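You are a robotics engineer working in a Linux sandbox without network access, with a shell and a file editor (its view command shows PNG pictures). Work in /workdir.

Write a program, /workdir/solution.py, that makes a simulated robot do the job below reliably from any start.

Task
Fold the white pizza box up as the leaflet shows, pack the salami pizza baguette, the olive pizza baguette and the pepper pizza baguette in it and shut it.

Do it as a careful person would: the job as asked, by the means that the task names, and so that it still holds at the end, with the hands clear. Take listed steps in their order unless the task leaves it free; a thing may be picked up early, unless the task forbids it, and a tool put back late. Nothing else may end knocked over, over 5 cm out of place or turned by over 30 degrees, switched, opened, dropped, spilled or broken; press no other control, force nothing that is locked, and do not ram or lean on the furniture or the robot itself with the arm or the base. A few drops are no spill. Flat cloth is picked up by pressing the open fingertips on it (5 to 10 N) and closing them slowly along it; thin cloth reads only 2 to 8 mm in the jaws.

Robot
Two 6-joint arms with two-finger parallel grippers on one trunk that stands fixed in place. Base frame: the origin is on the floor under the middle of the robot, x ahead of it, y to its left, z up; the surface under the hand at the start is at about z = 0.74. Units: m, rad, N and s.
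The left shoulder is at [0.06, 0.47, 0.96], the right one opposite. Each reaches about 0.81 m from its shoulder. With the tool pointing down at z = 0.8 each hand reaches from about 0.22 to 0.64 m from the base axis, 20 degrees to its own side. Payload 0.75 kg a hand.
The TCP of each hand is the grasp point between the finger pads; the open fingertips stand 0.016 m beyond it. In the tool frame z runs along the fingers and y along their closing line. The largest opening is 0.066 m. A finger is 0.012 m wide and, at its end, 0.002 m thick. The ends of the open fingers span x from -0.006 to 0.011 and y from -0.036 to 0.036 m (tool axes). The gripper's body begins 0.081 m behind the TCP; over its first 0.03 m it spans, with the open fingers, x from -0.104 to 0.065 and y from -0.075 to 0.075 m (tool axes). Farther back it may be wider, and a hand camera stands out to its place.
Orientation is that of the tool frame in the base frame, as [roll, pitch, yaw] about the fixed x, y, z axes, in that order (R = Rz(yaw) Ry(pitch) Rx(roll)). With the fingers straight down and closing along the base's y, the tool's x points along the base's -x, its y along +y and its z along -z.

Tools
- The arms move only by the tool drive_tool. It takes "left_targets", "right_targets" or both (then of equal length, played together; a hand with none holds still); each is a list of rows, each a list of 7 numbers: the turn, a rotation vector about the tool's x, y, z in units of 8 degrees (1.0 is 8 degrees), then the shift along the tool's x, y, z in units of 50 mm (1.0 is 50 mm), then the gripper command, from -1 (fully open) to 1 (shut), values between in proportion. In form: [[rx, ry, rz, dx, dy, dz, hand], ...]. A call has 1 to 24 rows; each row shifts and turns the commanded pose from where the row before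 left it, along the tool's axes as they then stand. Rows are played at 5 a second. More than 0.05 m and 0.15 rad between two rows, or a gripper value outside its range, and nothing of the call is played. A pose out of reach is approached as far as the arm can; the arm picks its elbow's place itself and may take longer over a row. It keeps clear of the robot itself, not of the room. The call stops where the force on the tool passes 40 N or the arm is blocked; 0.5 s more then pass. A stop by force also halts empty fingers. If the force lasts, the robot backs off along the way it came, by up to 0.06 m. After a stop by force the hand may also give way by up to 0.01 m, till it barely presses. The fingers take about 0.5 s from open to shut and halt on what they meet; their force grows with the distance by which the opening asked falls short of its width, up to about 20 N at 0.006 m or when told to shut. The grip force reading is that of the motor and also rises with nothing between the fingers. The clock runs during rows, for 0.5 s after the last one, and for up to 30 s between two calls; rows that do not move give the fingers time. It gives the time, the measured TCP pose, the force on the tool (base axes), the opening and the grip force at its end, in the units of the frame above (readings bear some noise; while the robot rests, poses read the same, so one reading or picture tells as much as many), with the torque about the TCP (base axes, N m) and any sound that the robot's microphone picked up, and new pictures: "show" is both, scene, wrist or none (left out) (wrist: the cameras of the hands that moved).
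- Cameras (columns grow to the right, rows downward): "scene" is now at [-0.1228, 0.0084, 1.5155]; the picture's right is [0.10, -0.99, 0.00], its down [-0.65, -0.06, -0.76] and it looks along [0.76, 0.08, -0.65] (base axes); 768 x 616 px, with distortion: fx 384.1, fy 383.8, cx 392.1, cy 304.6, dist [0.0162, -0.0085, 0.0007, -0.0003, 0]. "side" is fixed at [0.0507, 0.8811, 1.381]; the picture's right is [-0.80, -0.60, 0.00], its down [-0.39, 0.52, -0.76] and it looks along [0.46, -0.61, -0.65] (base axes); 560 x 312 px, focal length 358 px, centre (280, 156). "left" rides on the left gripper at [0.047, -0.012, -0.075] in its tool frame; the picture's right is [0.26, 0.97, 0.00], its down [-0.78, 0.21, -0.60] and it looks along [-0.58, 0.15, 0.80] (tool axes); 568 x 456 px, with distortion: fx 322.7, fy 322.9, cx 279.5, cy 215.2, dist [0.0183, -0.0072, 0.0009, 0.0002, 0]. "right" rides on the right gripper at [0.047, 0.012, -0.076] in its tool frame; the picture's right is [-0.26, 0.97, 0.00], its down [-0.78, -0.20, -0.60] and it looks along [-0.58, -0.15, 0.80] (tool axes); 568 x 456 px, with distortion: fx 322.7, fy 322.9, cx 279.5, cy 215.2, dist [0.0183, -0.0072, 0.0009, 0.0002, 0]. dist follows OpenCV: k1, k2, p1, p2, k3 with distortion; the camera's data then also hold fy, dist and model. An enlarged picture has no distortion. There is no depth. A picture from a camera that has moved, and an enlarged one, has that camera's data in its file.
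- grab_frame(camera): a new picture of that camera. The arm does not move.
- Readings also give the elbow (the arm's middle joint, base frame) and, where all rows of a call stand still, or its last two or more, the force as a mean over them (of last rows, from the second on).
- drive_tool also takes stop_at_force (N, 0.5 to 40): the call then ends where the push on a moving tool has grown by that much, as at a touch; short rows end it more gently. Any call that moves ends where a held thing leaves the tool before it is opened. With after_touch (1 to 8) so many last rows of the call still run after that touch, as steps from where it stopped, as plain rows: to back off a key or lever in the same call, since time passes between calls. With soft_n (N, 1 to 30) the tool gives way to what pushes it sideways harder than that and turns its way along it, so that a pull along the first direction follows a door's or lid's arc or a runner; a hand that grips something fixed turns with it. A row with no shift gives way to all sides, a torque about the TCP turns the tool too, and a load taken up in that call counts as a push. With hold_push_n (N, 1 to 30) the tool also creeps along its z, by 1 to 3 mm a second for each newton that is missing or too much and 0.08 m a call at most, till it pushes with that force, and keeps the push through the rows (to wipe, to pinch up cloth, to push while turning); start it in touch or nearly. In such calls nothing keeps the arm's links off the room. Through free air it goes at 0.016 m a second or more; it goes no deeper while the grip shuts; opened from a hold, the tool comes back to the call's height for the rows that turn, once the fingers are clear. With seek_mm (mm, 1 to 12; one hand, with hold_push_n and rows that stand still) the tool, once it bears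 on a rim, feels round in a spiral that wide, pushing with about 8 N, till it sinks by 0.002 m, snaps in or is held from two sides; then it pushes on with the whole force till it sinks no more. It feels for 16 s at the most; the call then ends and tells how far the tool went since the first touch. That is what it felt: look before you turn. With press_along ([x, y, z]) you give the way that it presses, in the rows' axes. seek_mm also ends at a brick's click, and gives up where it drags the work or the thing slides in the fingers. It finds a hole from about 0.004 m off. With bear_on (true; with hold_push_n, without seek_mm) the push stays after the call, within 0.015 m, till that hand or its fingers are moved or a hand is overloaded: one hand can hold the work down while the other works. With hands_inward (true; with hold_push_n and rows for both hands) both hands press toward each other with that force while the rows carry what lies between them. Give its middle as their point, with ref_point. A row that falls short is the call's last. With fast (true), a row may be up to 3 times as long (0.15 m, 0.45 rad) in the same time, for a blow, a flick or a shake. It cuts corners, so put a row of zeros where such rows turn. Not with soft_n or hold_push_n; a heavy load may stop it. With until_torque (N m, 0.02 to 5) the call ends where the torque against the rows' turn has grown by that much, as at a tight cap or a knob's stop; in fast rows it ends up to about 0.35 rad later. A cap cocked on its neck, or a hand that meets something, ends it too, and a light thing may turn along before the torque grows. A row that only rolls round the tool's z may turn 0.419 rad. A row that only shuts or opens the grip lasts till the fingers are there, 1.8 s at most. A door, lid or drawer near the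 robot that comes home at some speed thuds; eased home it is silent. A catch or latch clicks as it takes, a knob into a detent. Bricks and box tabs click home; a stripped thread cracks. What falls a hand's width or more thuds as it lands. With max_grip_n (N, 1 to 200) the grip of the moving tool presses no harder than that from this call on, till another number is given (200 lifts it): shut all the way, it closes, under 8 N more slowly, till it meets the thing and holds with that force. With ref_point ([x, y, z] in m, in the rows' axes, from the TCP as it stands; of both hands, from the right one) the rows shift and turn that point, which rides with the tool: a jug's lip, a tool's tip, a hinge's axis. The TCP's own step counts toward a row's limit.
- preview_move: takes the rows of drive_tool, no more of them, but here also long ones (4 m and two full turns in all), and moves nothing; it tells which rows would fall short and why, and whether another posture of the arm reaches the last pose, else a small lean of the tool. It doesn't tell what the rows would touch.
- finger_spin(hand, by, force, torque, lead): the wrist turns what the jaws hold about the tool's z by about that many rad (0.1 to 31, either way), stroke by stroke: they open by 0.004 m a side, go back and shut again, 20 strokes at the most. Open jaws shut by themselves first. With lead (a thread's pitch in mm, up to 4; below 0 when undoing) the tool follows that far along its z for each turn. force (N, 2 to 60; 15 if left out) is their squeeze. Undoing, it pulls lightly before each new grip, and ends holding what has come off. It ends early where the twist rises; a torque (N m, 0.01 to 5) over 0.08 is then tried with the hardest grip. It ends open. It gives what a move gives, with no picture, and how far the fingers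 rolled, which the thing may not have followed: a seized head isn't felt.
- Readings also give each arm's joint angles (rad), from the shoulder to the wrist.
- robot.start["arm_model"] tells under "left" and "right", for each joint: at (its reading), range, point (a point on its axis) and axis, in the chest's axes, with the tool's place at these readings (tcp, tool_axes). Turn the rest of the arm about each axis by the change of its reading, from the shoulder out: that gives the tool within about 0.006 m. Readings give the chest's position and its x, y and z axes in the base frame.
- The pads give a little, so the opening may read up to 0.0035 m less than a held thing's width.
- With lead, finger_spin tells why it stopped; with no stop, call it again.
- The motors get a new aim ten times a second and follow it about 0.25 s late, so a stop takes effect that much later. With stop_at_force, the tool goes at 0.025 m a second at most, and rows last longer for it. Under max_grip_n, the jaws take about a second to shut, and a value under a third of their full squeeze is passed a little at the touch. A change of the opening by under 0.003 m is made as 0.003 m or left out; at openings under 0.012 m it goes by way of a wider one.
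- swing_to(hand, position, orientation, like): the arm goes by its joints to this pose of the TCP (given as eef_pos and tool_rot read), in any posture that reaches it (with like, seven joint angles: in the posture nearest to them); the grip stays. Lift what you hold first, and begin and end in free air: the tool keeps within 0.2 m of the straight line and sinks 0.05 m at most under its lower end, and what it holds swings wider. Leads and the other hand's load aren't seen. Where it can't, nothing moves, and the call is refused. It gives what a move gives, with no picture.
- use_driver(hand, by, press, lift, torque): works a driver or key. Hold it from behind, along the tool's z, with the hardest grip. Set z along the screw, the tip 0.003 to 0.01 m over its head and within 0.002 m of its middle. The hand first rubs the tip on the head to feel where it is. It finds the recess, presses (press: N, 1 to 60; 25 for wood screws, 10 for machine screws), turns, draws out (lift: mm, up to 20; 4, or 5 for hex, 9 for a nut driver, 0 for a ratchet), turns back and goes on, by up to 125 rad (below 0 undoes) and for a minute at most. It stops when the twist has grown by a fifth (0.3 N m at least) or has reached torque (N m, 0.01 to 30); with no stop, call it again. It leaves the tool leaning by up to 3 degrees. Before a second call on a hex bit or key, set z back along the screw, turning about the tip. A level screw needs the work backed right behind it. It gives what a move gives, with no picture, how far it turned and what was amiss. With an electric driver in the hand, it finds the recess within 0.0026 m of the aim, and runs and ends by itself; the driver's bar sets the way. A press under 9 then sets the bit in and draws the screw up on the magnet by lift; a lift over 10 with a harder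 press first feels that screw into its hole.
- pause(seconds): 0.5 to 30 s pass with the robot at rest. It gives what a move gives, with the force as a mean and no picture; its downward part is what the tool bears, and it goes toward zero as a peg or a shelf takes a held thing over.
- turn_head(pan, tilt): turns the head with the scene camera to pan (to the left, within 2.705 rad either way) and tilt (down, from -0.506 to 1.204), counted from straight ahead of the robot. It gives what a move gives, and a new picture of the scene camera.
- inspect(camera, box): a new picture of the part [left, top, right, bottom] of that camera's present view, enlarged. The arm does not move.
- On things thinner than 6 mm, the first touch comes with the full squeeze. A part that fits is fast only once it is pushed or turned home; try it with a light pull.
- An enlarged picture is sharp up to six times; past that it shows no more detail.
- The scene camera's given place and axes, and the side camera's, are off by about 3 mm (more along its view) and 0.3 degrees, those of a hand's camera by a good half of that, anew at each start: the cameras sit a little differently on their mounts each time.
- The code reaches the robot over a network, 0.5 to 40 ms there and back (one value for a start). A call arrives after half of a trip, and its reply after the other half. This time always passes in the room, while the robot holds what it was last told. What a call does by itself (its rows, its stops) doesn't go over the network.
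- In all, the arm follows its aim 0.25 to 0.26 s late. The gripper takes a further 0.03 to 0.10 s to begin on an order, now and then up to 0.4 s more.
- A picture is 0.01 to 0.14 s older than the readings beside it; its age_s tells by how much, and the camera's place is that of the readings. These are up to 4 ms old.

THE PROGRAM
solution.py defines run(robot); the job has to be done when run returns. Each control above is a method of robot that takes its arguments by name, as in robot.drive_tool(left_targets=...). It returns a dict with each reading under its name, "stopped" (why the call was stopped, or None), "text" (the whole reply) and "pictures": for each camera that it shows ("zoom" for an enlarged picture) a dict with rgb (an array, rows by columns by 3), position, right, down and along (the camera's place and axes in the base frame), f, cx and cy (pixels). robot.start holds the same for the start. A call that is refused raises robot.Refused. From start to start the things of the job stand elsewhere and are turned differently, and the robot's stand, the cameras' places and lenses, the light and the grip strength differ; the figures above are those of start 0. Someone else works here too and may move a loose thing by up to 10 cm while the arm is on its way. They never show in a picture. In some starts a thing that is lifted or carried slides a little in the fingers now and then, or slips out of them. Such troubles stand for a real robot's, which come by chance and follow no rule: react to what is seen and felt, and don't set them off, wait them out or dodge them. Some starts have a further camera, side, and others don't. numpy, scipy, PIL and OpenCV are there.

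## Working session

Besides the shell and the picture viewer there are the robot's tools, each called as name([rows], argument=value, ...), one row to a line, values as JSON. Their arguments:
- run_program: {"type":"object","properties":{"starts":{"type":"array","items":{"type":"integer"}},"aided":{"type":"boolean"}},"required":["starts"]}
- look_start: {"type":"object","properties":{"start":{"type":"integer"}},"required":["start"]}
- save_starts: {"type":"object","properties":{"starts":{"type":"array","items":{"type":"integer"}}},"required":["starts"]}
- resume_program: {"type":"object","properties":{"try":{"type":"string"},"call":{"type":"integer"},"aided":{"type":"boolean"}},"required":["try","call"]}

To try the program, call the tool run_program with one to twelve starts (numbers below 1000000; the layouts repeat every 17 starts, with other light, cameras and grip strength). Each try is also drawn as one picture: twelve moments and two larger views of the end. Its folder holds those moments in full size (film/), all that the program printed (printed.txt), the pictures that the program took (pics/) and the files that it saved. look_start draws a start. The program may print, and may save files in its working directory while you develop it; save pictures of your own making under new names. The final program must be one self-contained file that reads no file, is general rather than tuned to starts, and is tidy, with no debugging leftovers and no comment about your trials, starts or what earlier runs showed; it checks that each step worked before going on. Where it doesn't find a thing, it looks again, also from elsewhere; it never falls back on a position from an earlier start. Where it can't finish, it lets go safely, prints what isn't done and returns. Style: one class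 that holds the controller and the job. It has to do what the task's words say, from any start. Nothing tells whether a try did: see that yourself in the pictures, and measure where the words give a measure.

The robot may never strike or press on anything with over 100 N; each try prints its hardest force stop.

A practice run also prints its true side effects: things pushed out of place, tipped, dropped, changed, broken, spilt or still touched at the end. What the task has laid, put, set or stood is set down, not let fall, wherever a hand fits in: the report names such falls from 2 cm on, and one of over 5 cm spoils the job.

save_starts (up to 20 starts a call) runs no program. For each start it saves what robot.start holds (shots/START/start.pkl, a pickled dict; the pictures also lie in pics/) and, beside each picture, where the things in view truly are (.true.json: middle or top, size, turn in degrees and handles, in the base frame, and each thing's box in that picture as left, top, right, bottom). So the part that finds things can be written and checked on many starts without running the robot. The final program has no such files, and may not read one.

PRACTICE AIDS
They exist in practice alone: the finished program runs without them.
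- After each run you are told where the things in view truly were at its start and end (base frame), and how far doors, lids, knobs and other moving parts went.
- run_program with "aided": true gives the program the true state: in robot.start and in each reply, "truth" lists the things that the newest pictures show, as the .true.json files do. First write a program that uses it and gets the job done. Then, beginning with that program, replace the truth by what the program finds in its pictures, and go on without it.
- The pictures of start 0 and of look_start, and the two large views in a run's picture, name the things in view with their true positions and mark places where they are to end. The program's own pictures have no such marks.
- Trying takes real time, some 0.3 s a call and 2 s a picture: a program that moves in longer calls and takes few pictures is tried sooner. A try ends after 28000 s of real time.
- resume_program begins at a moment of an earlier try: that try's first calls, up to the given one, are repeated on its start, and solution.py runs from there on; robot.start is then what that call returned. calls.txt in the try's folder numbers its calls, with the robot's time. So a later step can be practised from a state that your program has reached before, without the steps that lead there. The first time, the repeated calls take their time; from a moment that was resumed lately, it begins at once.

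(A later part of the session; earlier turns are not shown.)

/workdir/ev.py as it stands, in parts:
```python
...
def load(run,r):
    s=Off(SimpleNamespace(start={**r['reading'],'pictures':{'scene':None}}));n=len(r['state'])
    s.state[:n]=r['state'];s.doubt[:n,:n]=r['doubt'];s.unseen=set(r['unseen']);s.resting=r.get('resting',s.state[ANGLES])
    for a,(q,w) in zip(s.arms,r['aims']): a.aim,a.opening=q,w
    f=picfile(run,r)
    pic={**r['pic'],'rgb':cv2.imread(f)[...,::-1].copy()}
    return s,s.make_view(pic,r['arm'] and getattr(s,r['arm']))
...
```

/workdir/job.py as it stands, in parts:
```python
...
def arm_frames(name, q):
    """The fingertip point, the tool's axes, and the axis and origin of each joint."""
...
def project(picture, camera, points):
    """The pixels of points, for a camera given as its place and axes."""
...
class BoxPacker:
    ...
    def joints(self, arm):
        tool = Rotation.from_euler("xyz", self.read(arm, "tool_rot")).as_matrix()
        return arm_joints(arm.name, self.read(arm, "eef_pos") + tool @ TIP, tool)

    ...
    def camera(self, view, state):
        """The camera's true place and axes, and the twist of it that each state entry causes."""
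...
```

```bash
cd /workdir && grep -n "zoom\|inspect" runs/091_start233/calls.txt | sed -n 1,5p; python3 - <<'E'
import pickle,glob,cv2,numpy as np
rec=pickle.load(open('/workdir/runs/091_start233/rec.pkl','rb'))
print([(r['n'],r['kind']) for r in rec if r['kind']!='lag'][30:60])
E
ls runs/091_start233/pics | grep png | tr '\n' ' ' | cut -c1-1500; cat ev.py | head -60
```

```text
7:7 12.8 s inspect
8:8 13.5 s inspect
9:9 13.7 s inspect
10:10 13.8 s inspect
12:12 18.9 s inspect
[(146, 'box'), (149, 'box'), (150, 'hand'), (174, 'box'), (179, 'box'), (180, 'hand'), (188, 'box'), (189, 'hand'), (201, 'box'), (204, 'box'), (205, 'hand'), (217, 'box'), (220, 'box'), (221, 'hand'), (240, 'box'), (243, 'box'), (244, 'box'), (255, 'box'), (256, 'box'), (259, 'box'), (260, 'hand'), (270, 'box'), (271, 'box'), (282, 'box'), (283, 'box'), (286, 'box'), (287, 'hand'), (297, 'box'), (298, 'box'), (309, 'box')]
000_left.png 000_right.png 000_scene.png 000_side.png 008_scene.png 009_zoom.png 010_zoom.png 011_zoom.png 012_zoom.png 015_zoom.png 016_left.png 020_zoom.png 021_left.png 025_zoom.png 026_left.png 030_zoom.png 031_left.png 037_zoom.png 038_right.png 044_zoom.png 045_left.png 058_zoom.png 062_zoom.png 063_left.png 084_zoom.png 085_zoom.png 087_zoom.png 088_left.png 121_zoom.png 127_zoom.png 128_right.png 135_zoom.png 136_left.png 154_zoom.png 155_zoom.png 156_zoom.png 159_zoom.png 160_left.png 178_zoom.png 179_zoom.png 182_zoom.png 183_left.png 211_zoom.png 216_zoom.png 217_right.png 226_zoom.png 227_left.png 240_zoom.png 244_zoom.png 245_left.png 258_zoom.png 261_zoom.png 262_left.png 264_zoom.png 266_zoom.png 268_zoom.png 270_zoom.png 272_zoom.png 274_zoom.png 279_zoom.png 282_zoom.png 285_zoom.png 286_zoom.png 297_scene.png 298_zoom.png 299_zoom.png 302_zoom.png 303_right.png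 313_zoom.png 314_zoom.png 325_scene.png 326_zoom.png 327_zoom.png 330_zoom.png 331_right.png 341_zoom.png 342_zoom.png 353_scene.png 354_zoom.png 355_zoom.png 356_zoom.png 359_zoom.png 360_zoom.png 361_right.png 370_zoom.png 371_zoom.png 382_scene.png 383_zoom.png 384_zoom.png 387_zoom.png 388_right.png 398_zoom.png 399_zoom.png 410_scene.png 411_zoom.png 412_zoom.png 415_zoom.png 416_right.png 425_zoom.png 426_zoom.png 427_left.png 429_zoom.png 431_zoom.png 433_zoom.png 435_zoom.png 437_zoom.png 439_zoom.png 444_zoom.png 447_zoom.png 452_zoom.png 456_zoom.png 457_left.png 468_zoom.png 469_right.png 4
"""offline replay of looks: python3 ev.py runs/062_start2[:call,call] ...   (with calls: draws /tmp/ev.png)"""
import sys,pickle,os,glob,time
os.environ['OMP_NUM_THREADS']='1'
from job import *
import job,montage
np.set_printoptions(precision=1,suppress=True,linewidth=190)
SH=dict(zip(HINGE,'NS FS NB FB NF FF FW WT IW BW LID NW FWi FL'.split()))
class Off(BoxPacker):
    def refine(s,*a):
        r=super().refine(*a);s.share=r[2];return r
def picfile(run,r):
    import json
    key=lambda p:np.r_[p['f'],p['cx'],p['cy'],np.array(p['position'])*1000,p['age_s']*1000]
    fs=sorted(glob.glob('%s/pics/*_%s.json'%(run,r['arm'] or 'zoom')),key=lambda g:int(g.split('/')[-1].split('_')[0]));fs=[f for f in fs if 'true' not in f]
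    d=np.array([np.abs(key(json.load(open(f)))-key(r['pic'])).sum() for f in fs]);c=[f for f,x in zip(fs,d) if x<d.min()+0.01]
    if len(c)>1 and 'thumb' in r: c.sort(key=lambda f:np.abs(cv2.imread(f[:-4]+'png')[::40,::40,::-1].astype(int)-r['thumb']).sum())
    return c[0][:-4]+'png'
def load(run,r):
    s=Off(SimpleNamespace(start={**r['reading'],'pictures':{'scene':None}}));n=len(r['state'])
    s.state[:n]=r['state'];s.doubt[:n,:n]=r['doubt'];s.unseen=set(r['unseen']);s.resting=r.get('resting',s.state[ANGLES])
    for a,(q,w) in zip(s.arms,r['aims']): a.aim,a.opening=q,w
    f=picfile(run,r)
    pic={**r['pic'],'rgb':cv2.imread(f)[...,::-1].copy()}
    return s,s.make_view(pic,r['arm'] and getattr(s,r['arm']))
def draw(s,v,state=None,name='/tmp/ev.png',im=None,col=(0,0,255)):
    im=v.picture['rgb'][...,::-1].copy() if im is None else im;e=s.visible_edges(v,s.state if state is None else state)
    for p in e.pixel: cv2.circle(im,tuple((p*16).astype(int).tolist()),16,col,-1,cv2.LINE_AA,4)
    cv2.imwrite(name,im);return im
def one(a):
    run,r,pic=a;s,v=load(run,r);t0=time.process_time()
    if r['kind']=='hand':
        q=s.joints(v.arm);p=s.hand(v.arm,q)[0];ok=s.fit_hand(v);line='HAND %s %.2f moved %s'%(ok,s.share,(s.hand(v.arm,q)[0]-p)*1000);bad=not ok
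    else:
        ok=s.fit_box(v,*r['args']);t=r['truth'];A=s.angles();line='%s %.2f (%.1fs) '%(ok,s.share,time.process_time()-t0);bad=not ok
        if t:
            e=s.state[BOX]-t[0];line+='err %s %.1f '%(e[:2]*1000,np.degrees(e[3]));bad|=np.hypot(*e[:2])>0.006
            for h in HINGE:
                if abs(A[h])>3 or abs(t[1].get(h,0))>3:
                    b=abs(A[h]-t[1].get(h,A[h]))>5;bad|=b;line+=' %s %.0f/%s%s'%(SH[h],A[h],'%.0f'%t[1][h] if h in t[1] else '?','!!'*int(b))
    if pic: draw(s,v,name='/tmp/ev_%s_%d.png'%(run[-7:].replace('/',''),r['n']))
    return bad,'%s:%d %s'%(run[5:],r['n'],line)
if __name__=='__main__':
    from multiprocessing import Pool
    jobs=[];every='-v' in sys.argv
    for a in sys.argv[1:]:
        if a[0]=='-': continue
        run,_,calls=a.partition(':');calls=[int(c) for c in calls.split(',') if c]
        jobs+=[(run,r,bool(calls)) for r in pickle.load(open(run+'/rec.pkl','rb')) if (r['n'] in calls and r['kind'] in('box','hand') if calls else r['kind']==('hand' if '-h' in sys.argv else 'box') and ('-f' not in sys.argv or r['unseen']))]
    res=Pool(2).map(one,jobs,1)
    for (bad,l),j in zip(res,jobs):
        if bad or every or j[2]: print(l)
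    print(sum(b for b,_ in res),'bad of',len(res))
    fs=['/tmp/ev_%s_%d.png'%(run[-7:].replace('/',''),r['n']) for run,r,p in jobs if p]
    if fs: montage.montage(fs,'/tmp/ev.png',min(2,len(fs)))
```

```bash
cd /workdir && for s in 199 216 250 267; do echo; echo $s; awk '/== 4 fold the ears/{p=1} /== 6/{p=0} p' runs/091_start$s/log.txt | grep -E "LOOK|restore|fetch|MISS|fold_front_ear|film" | cut -c1-170; grep -E "MISS|TABLE" runs/091_start$s/log.txt; done
```

```text
199
 184   478   restore_blank [375.  88.]
 184   478    fetch_box [375.  88.]
 187   486       LOOK ok 0.88 (0.2s) box [405.  85.] -1.6 err [-4.3  0.3] 0.3 |NS 83/84 FS 86/86 FB -6/-7 FF -5/? 
 198   504     LOOK ok 0.93 (0.2s) box [374.  87.] -0.4 err [-4.5  0.6] 0.6 |NS 82/? FS 87/? FB -6/? FF -5/? 
 202   512    LOOK ok 0.92 (0.1s) box [375.  86.] -0.4 err [-4.   0.1] 0.4 |NS 82/83 FS 87/86 FB -6/? FF -5/-6 
 210   525      LOOK ok 0.92 (0.2s) box [375.  88.] -0.4 err [-4.   0.2] 0.4 |NS 82/83 FS 87/86 FB -6/-7 FF -5/-6 
 223   572    LOOK ok 0.91 (0.6s) box [375.  89.] -0.1 err [-4.3  0.4] 0.2 |NS 82/83 FS 85/84 FB 84/84 FF -5/-6 
 226   581      LOOK ok 0.90 (0.1s) box [375.  89.] -0.1 err [-4.2  0.4] 0.1 |NS 82/83 FS 85/? FB 84/84 FF -6/-6 
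 239   629    LOOK ok 0.92 (0.6s) box [375.  89.] 0.1 err [-4.3  0.5] 0.1 |NS 84/84 FS 85/84 NB 85/84 FB 84/84 FF -6/-6 
 239   629   fold_front_ear far
 242   638     LOOK ok 0.91 (0.2s) box [375.  89.] 0.1 err [-4.2  0.6] 0.0 |NS 84/84 FS 85/84 NB 85/84 FB 85/84 FF -6/-6 
 245   641        film true box [379.  89.] 0.0 NS84 FS84 NB84 FB84 FF-6
 247   642        film true box [379.  89.] 0.0 NS84 FS81 NB84 FB84 FF-5
 249   643        film true box [379.  89.] 0.0 NS84 FS81 NB84 FB84 FF-5
 251   644        film true box [379.  89.] 0.0 NS84 FS81 NB84 FB84 FF-4
 253   645        film true box [379.  89.] 0.0 NS84 FS79 FB84 FF-4
 255   648       film true box [371.  91.] 2.0 NS84 FS92 NB84 FB84 FF131
 259   672       film true box [371.  91.] 2.0 NS84 FS86 NB84 FB84 FF80
 262   681    LOOK ok 0.93 (0.7s) box [367.  91.] 2.1 err [-4.4  0.5] 0.1 |NS 84/84 FS 86/86 NB 84/84 FB 84/84 FF 79/80 
 262   681   fold_front_ear near
 265   690     LOOK ok 0.91 (0.2s) box [367.  91.] 2.1 err [-4.5  0.5] 0.1 |NS 84/84 FS 86/86 NB 85/84 FB 84/84 FF 78/80 
 268   692        film true box [371.  91.] 2.0 NS84 FS86 NB84 FB84 FF80
 270   694        film true box [371.  91.] 2.0 NS84 FS86 NB84 FB84 FF80
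 272   695        film true box [371.  91.] 2.0 NS84 FS86 NB84 FB84 FF80
 274   696        film true box [371.  91.] 2.0 NS84 FS86 NB84 FB84 FF80
 276   696        film true box [371.  91.] 2.0 NS84 FS86 NB84 FB84 FF80
 278   700       film true box [372.  91.] 1.7 NS92 FS86 NB84 FB84 NF150 FF80
 282   724       film true box [372.  91.] 1.7 NS85 FS86 NB84 FB84 NF89 FF80
 285   732    LOOK ok 0.94 (0.7s) box [367.  92.] 2.0 err [-4.2  0.5] 0.2 |NS 84/85 FS 86/86 NB 85/84 FB 84/84 NF 88/89 FF 79/80 
 290   742   LOOK ok 0.94 (0.2s) box [367.  91.] 1.8 err [-3.9  0.8] -0.2 |NS 84/? FS 86/? NB 84/? FB 84/? NF 88/? FF 79/? 
 294   751      LOOK ok 0.95 (0.1s) box [367.  91.] 1.8 err [-3.8  0.4] 0.2 |NS 83/85 FS 87/86 NB 84/84 FB 84/84 NF 89/89 FF 79/80 
 298   756  MISS the arm was stopped: out of reach < play < play < set_jaws < arrive < approach < take < raise_front < raise_front < lock_front
 306   768    LOOK ok 0.82 (4.2s) box [368.  91.] 1.9 err [-3.4  1. ] -0.1 |NS 82/? FS 87/? NB 87/? FB 85/? NF 90/? FF 81/? 
 307   768    LOOK ok 0.94 (0.2s) box [367.  91.] 1.8 err [-4.   0.8] -0.2 |NS 84/? FS 87/? NB 85/? FB 84/? NF 88/? FF 79/? 
 310   781      LOOK ok 0.95 (0.2s) box [367.  91.] 1.8 err [-3.9  0.4] 0.2 |NS 84/85 FS 87/86 NB 85/84 FB 84/84 NF 89/89 FF 79/80 
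 321   797     LOOK ok 0.95 (0.1s) box [401.  87.] 0.1 err [-4.9  0.8] 0.4 |NS 85/85 FS 86/86 NB 85/84 FB 85/84 NF 88/89 FF 79/80 
 339   862    LOOK ok 0.79 (1.0s) box [379.  90.] 1.5 err [-4.9  0.5] 0.1 |NS 88/88 FS 88/88 NB 84/84 FB 84/84 NF 90/89 FF 90/89 FW 85/87 WT 88/82 IW 25/44!! 
 343   872    LOOK ok 0.90 (0.1s) box [379.  90.] 1.4 err [-5.   0.2] 0.1 |NS 88/88 FS 88/88 NB 84/84 FB 84/84 NF 90/89 FF 90/89 FW 86/87 WT 88/82 IW 25/44!! 
 373   955   LOOK ok 0.80 (1.0s) box [375.  90.] 1.8 err [-5.   0.6] -0.2 |NS 89/? FS 88/? NB 84/? FB 84/? NF 90/? FF 90/? FW 88/? WT 88/? IW 89/? 
   9    14   TABLE edge 0.290 free [-0.208, 0.498]
 298   756  MISS the arm was stopped: out of reach < play < play < set_jaws < arrive < approach < take < raise_front < raise_front < lock_front
 506  1343  MISS the arm was stopped: out of reach < play < play < set_jaws < let_go < release_box

216
 187   478   restore_blank [375.  89.]
 190   484    LOOK ok 0.97 (0.1s) box [398.  84.] -1.2 err [-3.1  1.9] 0.1 |NS 84/84 FS 86/86 FB -6/? FF -5/-6 
 200   499      LOOK ok 0.97 (0.2s) box [400.  87.] -1.0 err [-2.9  1.6] 0.0 |NS 84/84 FS 86/86 FB -6/-6 FF -5/-6 
 213   546    LOOK ok 0.97 (0.7s) box [401.  89.] -1.0 err [-2.9  1.8] 0.0 |NS 84/84 FS 85/85 FB 85/84 FF -5/-6 
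 216   553      LOOK ok 0.94 (0.2s) box [401.  89.] -1.0 err [-3.   1.7] 0.0 |NS 84/84 FS 85/? FB 85/84 FF -5/-6 
 230   600    LOOK ok 0.97 (0.7s) box [402.  89.] -1.1 err [-3.2  1.8] 0.1 |NS 85/85 FS 85/85 NB 85/84 FB 85/84 FF -5/-6 
 230   600   fold_front_ear far
 233   610     LOOK ok 0.96 (0.2s) box [402.  89.] -1.0 err [-3.1  1.6] -0.0 |NS 85/85 FS 85/85 NB 85/84 FB 85/84 FF -6/-6 
 236   612        film true box [405.  88.] -1.0 NS85 FS85 NB84 FB84 FF-6
 238   614        film true box [405.  88.] -1.1 NS85 FS83 FB84 FF-6
 240   614        film true box [405.  88.] -1.1 NS85 FS83 FB84 FF-5
 242   615        film true box [405.  88.] -1.1 NS85 FS83 FB84
 244   616        film true box [405.  88.] -1.1 NS85 FS83 FB84
 246   619       film true box [392.  91.] 2.2 NS85 FS92 NB84 FB84 FF132
 250   643       film true box [392.  91.] 2.0 NS84 FS86 NB84 FB84 FF80
 253   651    LOOK ok 0.97 (0.7s) box [390.  93.] 2.1 err [-2.8  1.4] 0.1 |NS 84/84 FS 86/86 NB 85/84 FB 85/84 FF 80/80 
 253   651   fold_front_ear near
 256   660     LOOK ok 0.78 (0.2s) box [390.  93.] 2.1 err [-2.7  1.6] 0.1 |NS 84/84 FS 86/86 NB 85/84 FB 85/84 FF 78/80 
 259   662        film true box [392.  91.] 2.0 NS84 FS86 NB84 FB84 FF80
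 261   664        film true box [392.  91.] 2.0 NS84 FS86 NB84 FB84 FF80
 263   664        film true box [392.  91.] 2.0 NS84 FS86 NB84 FB84 FF80
 265   665        film true box [392.  91.] 2.0 NS84 FS86 NB84 FB84 FF80
 267   666        film true box [392.  91.] 2.0 NS84 FS86 NB84 FB84 FF80
 269   670       film true box [393.  91.] 1.9 NS92 FS86 NB84 FB84 NF142 FF80
 273   693       film true box [393.  91.] 1.9 NS85 FS86 NB84 FB84 NF85 FF80
 276   701    LOOK ok 0.97 (0.7s) box [390.  93.] 1.9 err [-2.9  1.5] 0.1 |NS 85/85 FS 86/86 NB 85/84 FB 85/84 NF 84/85 FF 80/80 
 281   710   LOOK ok 0.98 (0.1s) box [390.  93.] 1.9 err [-2.5  1.5] -0.1 |NS 85/? FS 86/? NB 85/? FB 85/? NF 84/? FF 80/? 
 285   719      LOOK ok 0.98 (0.2s) box [391.  92.] 1.9 err [-2.4  1.5] 0.3 |NS 84/85 FS 87/86 NB 85/84 FB 84/84 NF 84/85 FF 80/80 
 295   734     LOOK ok 0.98 (0.2s) box [389.  93.] 1.7 err [-2.6  1.5] 0.2 |NS 85/86 FS 87/86 NB 85/84 FB 85/84 NF 84/85 FF 80/80 
 315   800    LOOK ok 0.80 (1.1s) box [378.  91.] 1.7 err [-3.1  1.5] -0.0 |NS 88/88 FS 88/88 NB 84/84 FB 84/84 NF 90/89 FF 90/89 FW 85/87 WT 89/81!! IW 26/42!! 
 319   810    LOOK ok 0.88 (0.2s) box [378.  90.] 1.7 err [-3.2  1.7] -0.1 |NS 89/88 FS 88/88 NB 84/84 FB 84/84 NF 90/89 FF 91/89 FW 85/87 WT 89/82!! IW 27/42!! 
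 352   896   LOOK ok 0.71 (1.1s) box [376.  91.] 1.9 err [-3.3  1. ] -0.1 |NS 89/? FS 88/? NB 84/? FB 84/? NF 90/? FF 90/? FW 88/? WT 89/? IW 90/? 
   9    12   TABLE edge 0.292 free [-0.207, 0.499]

250
 213   554   restore_blank [375.  88.]
 216   560    LOOK ok 0.93 (0.2s) box [398.  85.] -1.8 err [-3.9  0.3] 0.2 |NS 82/83 FS 86/85 
 225   574      LOOK ok 0.92 (0.1s) box [399.  87.] -1.8 err [-4.2  0.4] 0.1 |NS 83/83 FS 85/85 
 241   623    LOOK ok 0.92 (0.7s) box [401.  88.] -1.8 err [-3.8  0.3] 0.2 |NS 82/83 FS 86/85 FB 85/84 
 244   630      LOOK ok 0.91 (0.2s) box [400.  88.] -1.8 err [-4.   0.4] 0.2 |NS 83/83 FS 86/? FB 85/84 
 257   677    LOOK ok 0.92 (0.6s) box [401.  88.] -1.7 err [-3.4  0.7] 0.3 |NS 83/84 FS 86/85 NB 85/85 FB 85/84 
 257   677   fold_front_ear far
 260   686     LOOK ok 0.90 (0.2s) box [401.  88.] -1.7 err [-3.5  0.8] 0.3 |NS 83/84 FS 86/85 NB 85/85 FB 85/84 
 263   688        film true box [404.  88.] -2.0 NS84 FS85 NB85 FB84
 265   690        film true box [404.  88.] -2.0 NS84 FS85 FB84
 267   691        film true box [404.  88.] -2.0 NS84 FS85 FB84
 269   692        film true box [404.  88.] -2.0 NS84 FS85 FB84 FF2
 271   692        film true box [404.  88.] -2.0 NS84 FS85 FB84
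 273   696       film true box [398.  90.] -0.4 NS84 FS92 NB85 FB84 FF131
 277   720       film true box [398.  90.] -0.4 NS84 FS85 NB85 FB84 FF79
 280   728    LOOK ok 0.92 (0.6s) box [394.  90.] -0.1 err [-3.7  0.3] 0.3 |NS 83/84 FS 86/85 NB 85/85 FB 85/84 FF 78/79 
 280   728   fold_front_ear near
 283   737     LOOK ok 0.92 (0.1s) box [394.  90.] -0.1 err [-3.7  0.4] 0.3 |NS 83/84 FS 86/85 NB 85/85 FB 85/84 FF 77/79 
 286   739        film true box [398.  90.] -0.4 NS84 FS85 NB85 FB84 FF79
 288   741        film true box [398.  90.] -0.4 NS84 FS85 NB85 FB84 FF79
 290   744       film true box [398.  90.] -0.4 NS92 FS85 NB85 FB84 NF138 FF79
 294   768       film true box [399.  90.] -0.4 NS84 FS85 NB85 FB84 NF82 FF79
 297   776    LOOK ok 0.93 (0.6s) box [395.  90.] -0.3 err [-3.9  0.3] 0.1 |NS 84/84 FS 86/85 NB 85/85 FB 84/84 NF 82/82 FF 78/79 
 302   785   LOOK ok 0.93 (0.1s) box [395.  90.] -0.5 err [-3.4  0.6] 0.5 |NS 84/? FS 86/? NB 85/? FB 85/? NF 81/? FF 78/? 
 306   794      LOOK ok 0.95 (0.1s) box [395.  90.] -0.4 err [-3.8  0.2] 0.4 |NS 84/84 FS 86/85 NB 85/85 FB 85/84 NF 81/82 FF 78/79 
 315   808     LOOK ok 0.97 (0.1s) box [393.  89.] -0.6 err [-4.1  0.1] 0.2 |NS 83/84 FS 86/85 NB 85/85 FB 85/84 NF 81/82 FF 78/79 
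 335   875    LOOK ok 0.82 (1.0s) box [378.  90.] 1.7 err [-4.1  0.1] 0.3 |NS 88/88 FS 88/88 NB 85/84 FB 84/84 NF 90/89 FF 78/89!! FW 86/87 WT 90/83 IW 26/47!! 
 339   885    LOOK ok 0.88 (0.1s) box [378.  90.] 1.6 err [-4.  -0.1] 0.0 |NS 89/89 FS 88/89 NB 85/84 FB 84/84 NF 90/89 FF 78/89!! FW 86/87 WT 90/85 IW 26/45!! 
 368   968   LOOK ok 0.75 (1.1s) box [375.  86.] 2.9 err [-4.6  0.3] -0.1 |NS 89/? FS 89/? NB 84/? FB 84/? NF 90/? FF 82/? FW 88/? WT 89/? IW 89/? 
   9    12   TABLE edge 0.290 free [-0.206, 0.498]

267
 180   479   restore_blank [382.  88.]
 184   487    LOOK ok 0.97 (0.2s) box [404.  87.] -1.9 err [1.9 0.4] -0.0 |NS 84/84 FS 86/86 FB -8/? FF -7/-8 
 193   501      LOOK ok 0.97 (0.1s) box [405.  88.] -1.9 err [1.8 0.4] -0.1 |NS 84/84 FS 86/86 FB -8/-8 FF -7/-8 
 206   548    LOOK ok 0.95 (0.6s) box [405.  88.] -2.0 err [1.4 0.7] -0.1 |NS 85/84 FS 84/85 FB 84/84 FF -7/-8 
 209   555      LOOK ok 0.94 (0.2s) box [405.  88.] -1.9 err [1.4 0.6] -0.1 |NS 85/84 FS 84/? FB 84/84 FF -7/-8 
 223   604    LOOK ok 0.96 (0.6s) box [404.  89.] -1.8 err [1.6 0.6] -0.2 |NS 85/85 FS 84/85 NB 85/84 FB 84/84 FF -7/-8 
 223   604   fold_front_ear far
 226   613     LOOK ok 0.96 (0.2s) box [404.  89.] -1.8 err [1.7 0.5] -0.2 |NS 85/85 FS 84/85 NB 85/84 FB 84/84 FF -7/-8 
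 229   615        film true box [403.  88.] -1.6 NS85 FS85 NB84 FB84 FF-8
 231   617        film true box [403.  88.] -1.6 NS85 FS84 FB84 FF-7
 233   618        film true box [403.  88.] -1.6 NS85 FS83 FB84 FF-7
 235   618        film true box [403.  88.] -1.6 NS85 FS84 FB84
 237   619        film true box [403.  88.] -1.6 NS85 FS84 FB84
 239   623       film true box [400.  89.] -1.1 NS85 FS92 NB84 FB84 FF120
 243   647       film true box [400.  89.] -1.1 NS85 FS86 NB84 FB84 FF74
 246   655    LOOK ok 0.88 (0.6s) box [403.  90.] -1.1 err [2.5 0.4] 0.0 |NS 84/85 FS 87/86 NB 85/84 FB 84/84 FF 73/74 
 246   655   fold_front_ear near
 249   664     LOOK FAIL 0.64 (0.2s) box [403.  90.] -1.1 err [2.5 0.4] 0.0 |NS 84/85 FS 87/86 NB 85/84 FB 84/84 FF 73/74 
 250   664     LOOK ok 0.76 (0.7s) box [403.  90.] -1.0 err [2.7 0.6] 0.1 |NS 84/85 FS 87/86 NB 86/84 FB 84/84 FF 73/74 
 253   667        film true box [400.  89.] -1.1 NS85 FS86 NB84 FB84 FF74
 255   669        film true box [400.  89.] -1.1 NS85 FS86 NB84 FB84 FF74
 257   670        film true box [400.  89.] -1.1 NS85 FS86 NB84 FB84 FF74
 259   670        film true box [400.  89.] -1.1 NS85 FS86 NB84 FB84 FF74
 261   671        film true box [400.  89.] -1.1 NS85 FS86 NB84 FB84 FF74
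 263   675       film true box [402.  90.] -1.5 NS92 FS86 NB84 FB84 NF145 FF74
 267   699       film true box [402.  90.] -1.5 NS85 FS86 NB84 FB84 NF87 FF74
 270   707    LOOK ok 0.91 (0.6s) box [404.  90.] -1.5 err [2.3 0.5] -0.1 |NS 85/85 FS 86/86 NB 85/84 FB 84/84 NF 86/87 FF 73/74 
 275   716   LOOK ok 0.94 (0.1s) box [404.  90.] -1.6 err [1.9 0.8] 0.4 |NS 85/? FS 86/? NB 85/? FB 84/? NF 86/? FF 73/? 
 279   725      LOOK ok 0.94 (0.2s) box [404.  90.] -1.6 err [2.  0.6] -0.1 |NS 85/85 FS 86/86 NB 85/84 FB 85/84 NF 86/87 FF 73/74 
 288   739     LOOK ok 0.89 (0.1s) box [403.  90.] -1.8 err [2.7 0.4] -0.1 |NS 86/86 FS 87/86 NB 85/84 FB 84/84 NF 86/87 FF 73/74 
 308   806    LOOK ok 0.82 (1.0s) box [386.  87.] 1.5 err [2.2 0.4] -0.2 |NS 88/88 FS 88/88 NB 85/84 FB 84/84 NF 90/89 FF 90/89 FW 85/87 WT 91/80!! IW 24/44!! 
 312   815    LOOK ok 0.84 (0.2s) box [386.  86.] 1.5 err [1.9 0.1] -0.2 |NS 88/88 FS 88/88 NB 84/84 FB 84/84 NF 90/89 FF 90/89 FW 84/87 WT 91/82!! IW 24/44!! 
 342   897   LOOK ok 0.81 (1.0s) box [382.  87.] 1.8 err [2.3 0.6] -0.2 |NS 89/? FS 89/? NB 84/? FB 84/? NF 90/? FF 90/? FW 88/? WT 89/? IW 90/? 
   9    12   TABLE edge 0.302 free [-0.208, 0.498]
 614  1476  MISS the lid catches < check_place < push_lid < shut_lid
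 665  1549  MISS the lid catches < check_place < push_lid < shut_lid
```

```bash
cd /workdir && python3 ev.py runs/091_start233:243,255 runs/091_start267:249 runs/091_start199:265; awk '/fold_front_ear far/{p=1} /fold_front_ear near/{p=0} p' runs/091_start216/log.txt | cut -c1-150
```

```text
091_start233:243 False 0.59 (0.2s) err [ 1.3 -2.9] 0.2  NS 84/84 FS 86/86 NB 85/85 FB 85/84 FF 80/80
091_start233:255 True 0.90 (4.6s) err [ 2.  -2.4] -0.1  NS 67/? FS 87/? NB 90/? FB 86/? NF 7/? FF 94/? IW -3/?
091_start267:249 False 0.64 (0.2s) err [2.5 0.4] 0.0  NS 84/85 FS 87/86 NB 85/84 FB 84/84 FF 73/74
091_start199:265 True 0.91 (0.2s) err [-4.5  0.5] 0.1  NS 84/84 FS 86/86 NB 85/84 FB 84/84 FF 78/80
2 bad of 4
 230   600   fold_front_ear far
 230   600    approach left [ 137. -155.   36.] [ 136. -154.   85.]
 232   610       . l 35 at [ 138.4 -154.7   84.2] off [ 2.4 -0.3 -1.2] 0.2° w 0.0/0 F [-13.  13.   2.] 
 233   610     LOOK ok 0.96 (0.2s) box [402.  89.] -1.0 err [-3.1  1.6] -0.0 |NS 85/85 FS 85/85 NB 85/84 FB 85/84 FF -6/-6 
 234   610     HAND left FAIL 0.00 (1.2s) tip moved [0. 0. 0.] joints [-0.1 -0.1  0.4  0.   2.4  2.5] base [6.6 0.9 0.4]
 235   612       . l 1 at [ 139.1 -156.    84.3] off [ 3.  -1.5 -1. ] 0.4° w 0.0/0 F [-5.  6.  2.] 
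 236   612        film true box [405.  88.] -1.0 NS85 FS85 NB84 FB84 FF-6
 237   614       . l 5 at [ 140.2 -155.7   37.4] off [ 3.3 -0.4  0.9] 0.4° w 0.0/0 F [-11.  11.   6.] 
 238   614        film true box [405.  88.] -1.1 NS85 FS83 FB84 FF-6
 239   614       . l 1 at [ 139.4 -157.2   38.5] off [ 2.6 -1.9  2.1] 0.7° w 0.0/0 F [ 8. -8. -4.] 
 240   614        film true box [405.  88.] -1.1 NS85 FS83 FB84 FF-5
 241   615       . l 1 at [ 138.4 -155.5   38. ] off [ 1.5 -0.1  1.6] 0.4° w 0.0/0 F [ 14. -11.  -4.] 
 242   615        film true box [405.  88.] -1.1 NS85 FS83 FB84
 243   616       . l 1 at [ 137.5 -155.2   37.4] off [0.6 0.2 1. ] 0.2° w 0.0/0 F [ 13. -10.  -3.] 
 244   616        film true box [405.  88.] -1.1 NS85 FS83 FB84
 245   619      . l 16 at [ 72.6 -97.1  35.7] off [-2.8 -5.5  3.5] 0.8° w 0.0/0 F [ 11. -12.   0.] 
 246   619       film true box [392.  91.] 2.2 NS85 FS92 NB84 FB84 FF132
 249   643      . l 10 at [  80.7 -141.7   75.7] off [-0.9 -0.4 -7.2] 0.5° w 0.0/0 F [-0.  0. -4.] 
 250   643       film true box [392.  91.] 2.0 NS84 FS86 NB84 FB84 FF80
 252   651      . l 35 at [-104.7  505.5  310.5] off [-0.9 -2.1  1.1] 0.5° w 30.1/30 F [8. 3. 3.] 
 253   651    LOOK ok 0.97 (0.7s) box [390.  93.] 2.1 err [-2.8  1.4] 0.1 |NS 84/84 FS 86/86 NB 85/84 FB 85/84 FF 80/80 
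```

View /tmp/ev.png

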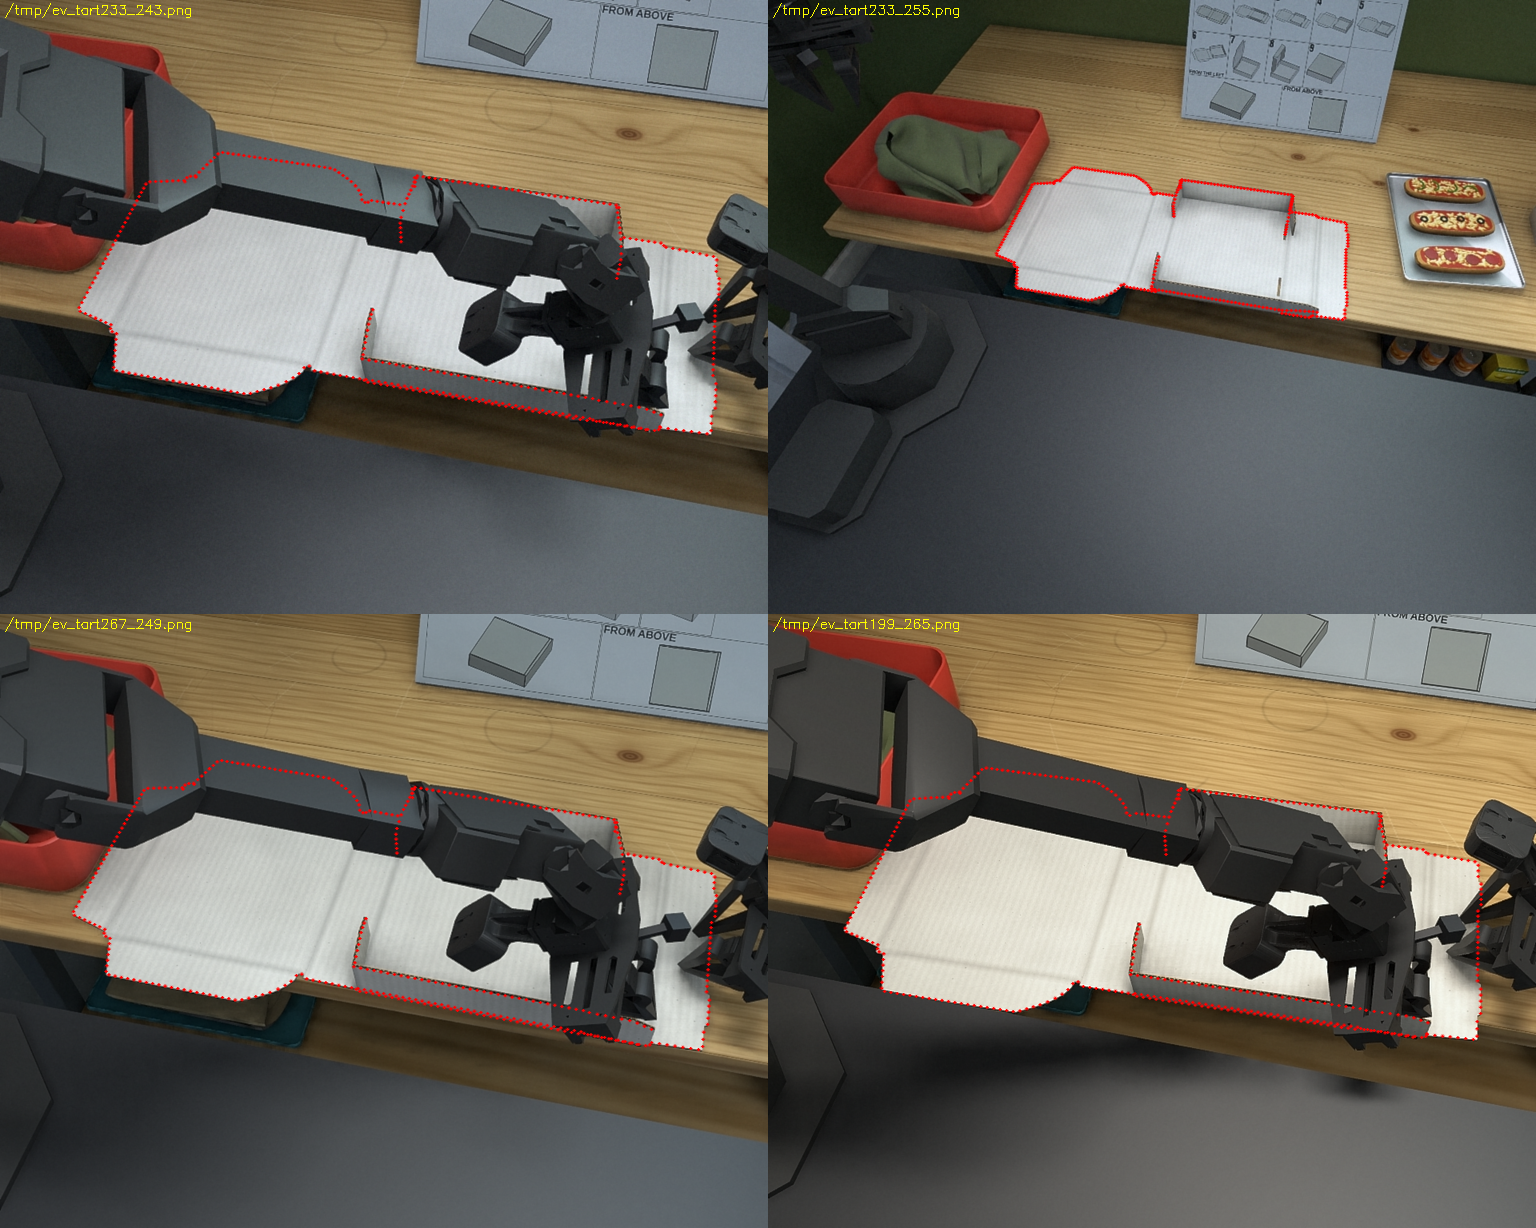

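```bash
cd /workdir && sed -n 265,293p job.py; grep -n "make_view\|\.hidden" job.py; ls -d runs/*/rec.pkl | wc -l; ls -d runs/*/rec.pkl | tail -70 | sed 's/runs.//;s/.rec.pkl//' | tr '\n' ' '; df -h /workdir | tail -1; python3 - <<'E'
import sys; sys.argv=['x']
from ev import *
for run,n in (('runs/091_start233',243),('runs/091_start267',249),('runs/091_start199',265)):
    r=[r for r in pickle.load(open(run+'/rec.pkl','rb')) if r['n']==n and r['kind']=='box'][0]
    s,v=load(run,r);m=v.rgb.max(2)
    print(run,[np.round(m[y,x],2) for x,y in((260,160),(330,175),(400,190),(180,120),(60,130),(500,220),(500,385))])
    a=s.left;o=arm_frames('left',s.joints(a))[3][1:4];cam=s.camera(v,s.state);print(project(v.picture,cam,o),(o-cam[0])@cam[1][:,2]*100,v.picture['f'])
E
```

```text
def project(picture, camera, points):
    """The pixels of points, for a camera given as its place and axes."""
    seen = (points - camera[0]) @ camera[1]
    depth = np.maximum(seen[..., 2], 1e-3)
    x, y = seen[..., 0] / depth, seen[..., 1] / depth
    if picture.get("dist") is not None:
        k1, k2, p1, p2, k3 = picture["dist"]
        r = np.minimum(x * x + y * y, 2)
        gain = 1 + r * (k1 + r * (k2 + r * k3))
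        x, y = (x * gain + 2 * p1 * x * y + p2 * (r + 2 * x * x),
                y * gain + 2 * p2 * x * y + p1 * (r + 2 * y * y))
    return np.stack([picture["cx"] + picture["f"] * x,
                     picture["cy"] + picture.get("fy", picture["f"]) * y], -1)


def sample(image, pixels, outside=0.0):
    return map_coordinates(image, [pixels[..., 1], pixels[..., 0]], order=1, cval=outside)


def disc(radius):
    return cv2.getStructuringElement(cv2.MORPH_ELLIPSE, (2 * int(radius) + 1,) * 2)


def outside(points, shape):
    """How far points lie outside a rounded rectangle; below 0 inside."""
    past = np.abs(points) - shape[:2] + shape[2]
    return np.linalg.norm(np.maximum(past, 0), axis=-1) + np.minimum(past.max(-1), 0) - shape[2]
644:    def make_view(self, picture, arm=None):
721:                found = cv2.dilate(strength * aligned * (1 - view.hidden), disc(slack))
723:                maps.append(np.pad(found - 0.45 * (1 - view.hidden), 1))
783:            level, free = sample(view.level, pixels), sample(view.hidden, pixels, 1) < 0.5
862:        return self.make_view(reply["pictures"]["zoom"])
865:        return self.make_view(self.call("grab_frame", camera=arm.name)["pictures"][arm.name], arm)
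150
075_start67 075_start68 075_start69 075_start70 075_start71 075_start72 075_start73 076_start50 077_start74 077_start75 077_start76 077_start77 077_start78 077_start79 077_start80 077_start81 077_start82 077_start83 077_start84 077_start85 078_start100 078_start86 078_start87 078_start88 078_start89 078_start90 078_start91 078_start92 078_start93 078_start94 078_start95 078_start96 085_start123 085_start154 085_start155 085_start158 085_start159 085_start161 085_start162 085_start163 085_start164 085_start166 085_start167 085_start500003 086_start170 086_start171 086_start172 086_start173 086_start174 086_start175 086_start176 086_start177 086_start178 086_start179 086_start180 086_start181 087_start170 087_start172 087_start173 087_start174 087_start176 087_start177 087_start178 087_start179 090_start199 091_start199 091_start216 091_start233 091_start250 091_start267 /dev/vda        252G   24G   59G  29% /
runs/091_start233 [np.float32(0.5), np.float32(0.52), np.float32(0.58), np.float32(0.4), np.float32(0.44), np.float32(0.45), np.float32(0.42)]
[[-181.5  425.4]
 [  74.7  143.4]
 [ 550.6  252.5]] [60.2 46.6 62. ] 942.3
runs/091_start267 [np.float32(0.39), np.float32(0.41), np.float32(0.45), np.float32(0.35), np.float32(0.36), np.float32(0.2), np.float32(0.52)]
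[[-194.4  438.2]
 [  62.7  138.8]
 [ 541.9  245.2]] [59.9 46.6 62.7] 954.8
runs/091_start199 [np.float32(0.3), np.float32(0.29), np.float32(0.29), np.float32(0.32), np.float32(0.3), np.float32(0.29), np.float32(0.38)]
[[-156.2  401.4]
 [  77.5  127.7]
 [ 552.5  251.5]] [60.1 45.5 60.9] 921.3
```

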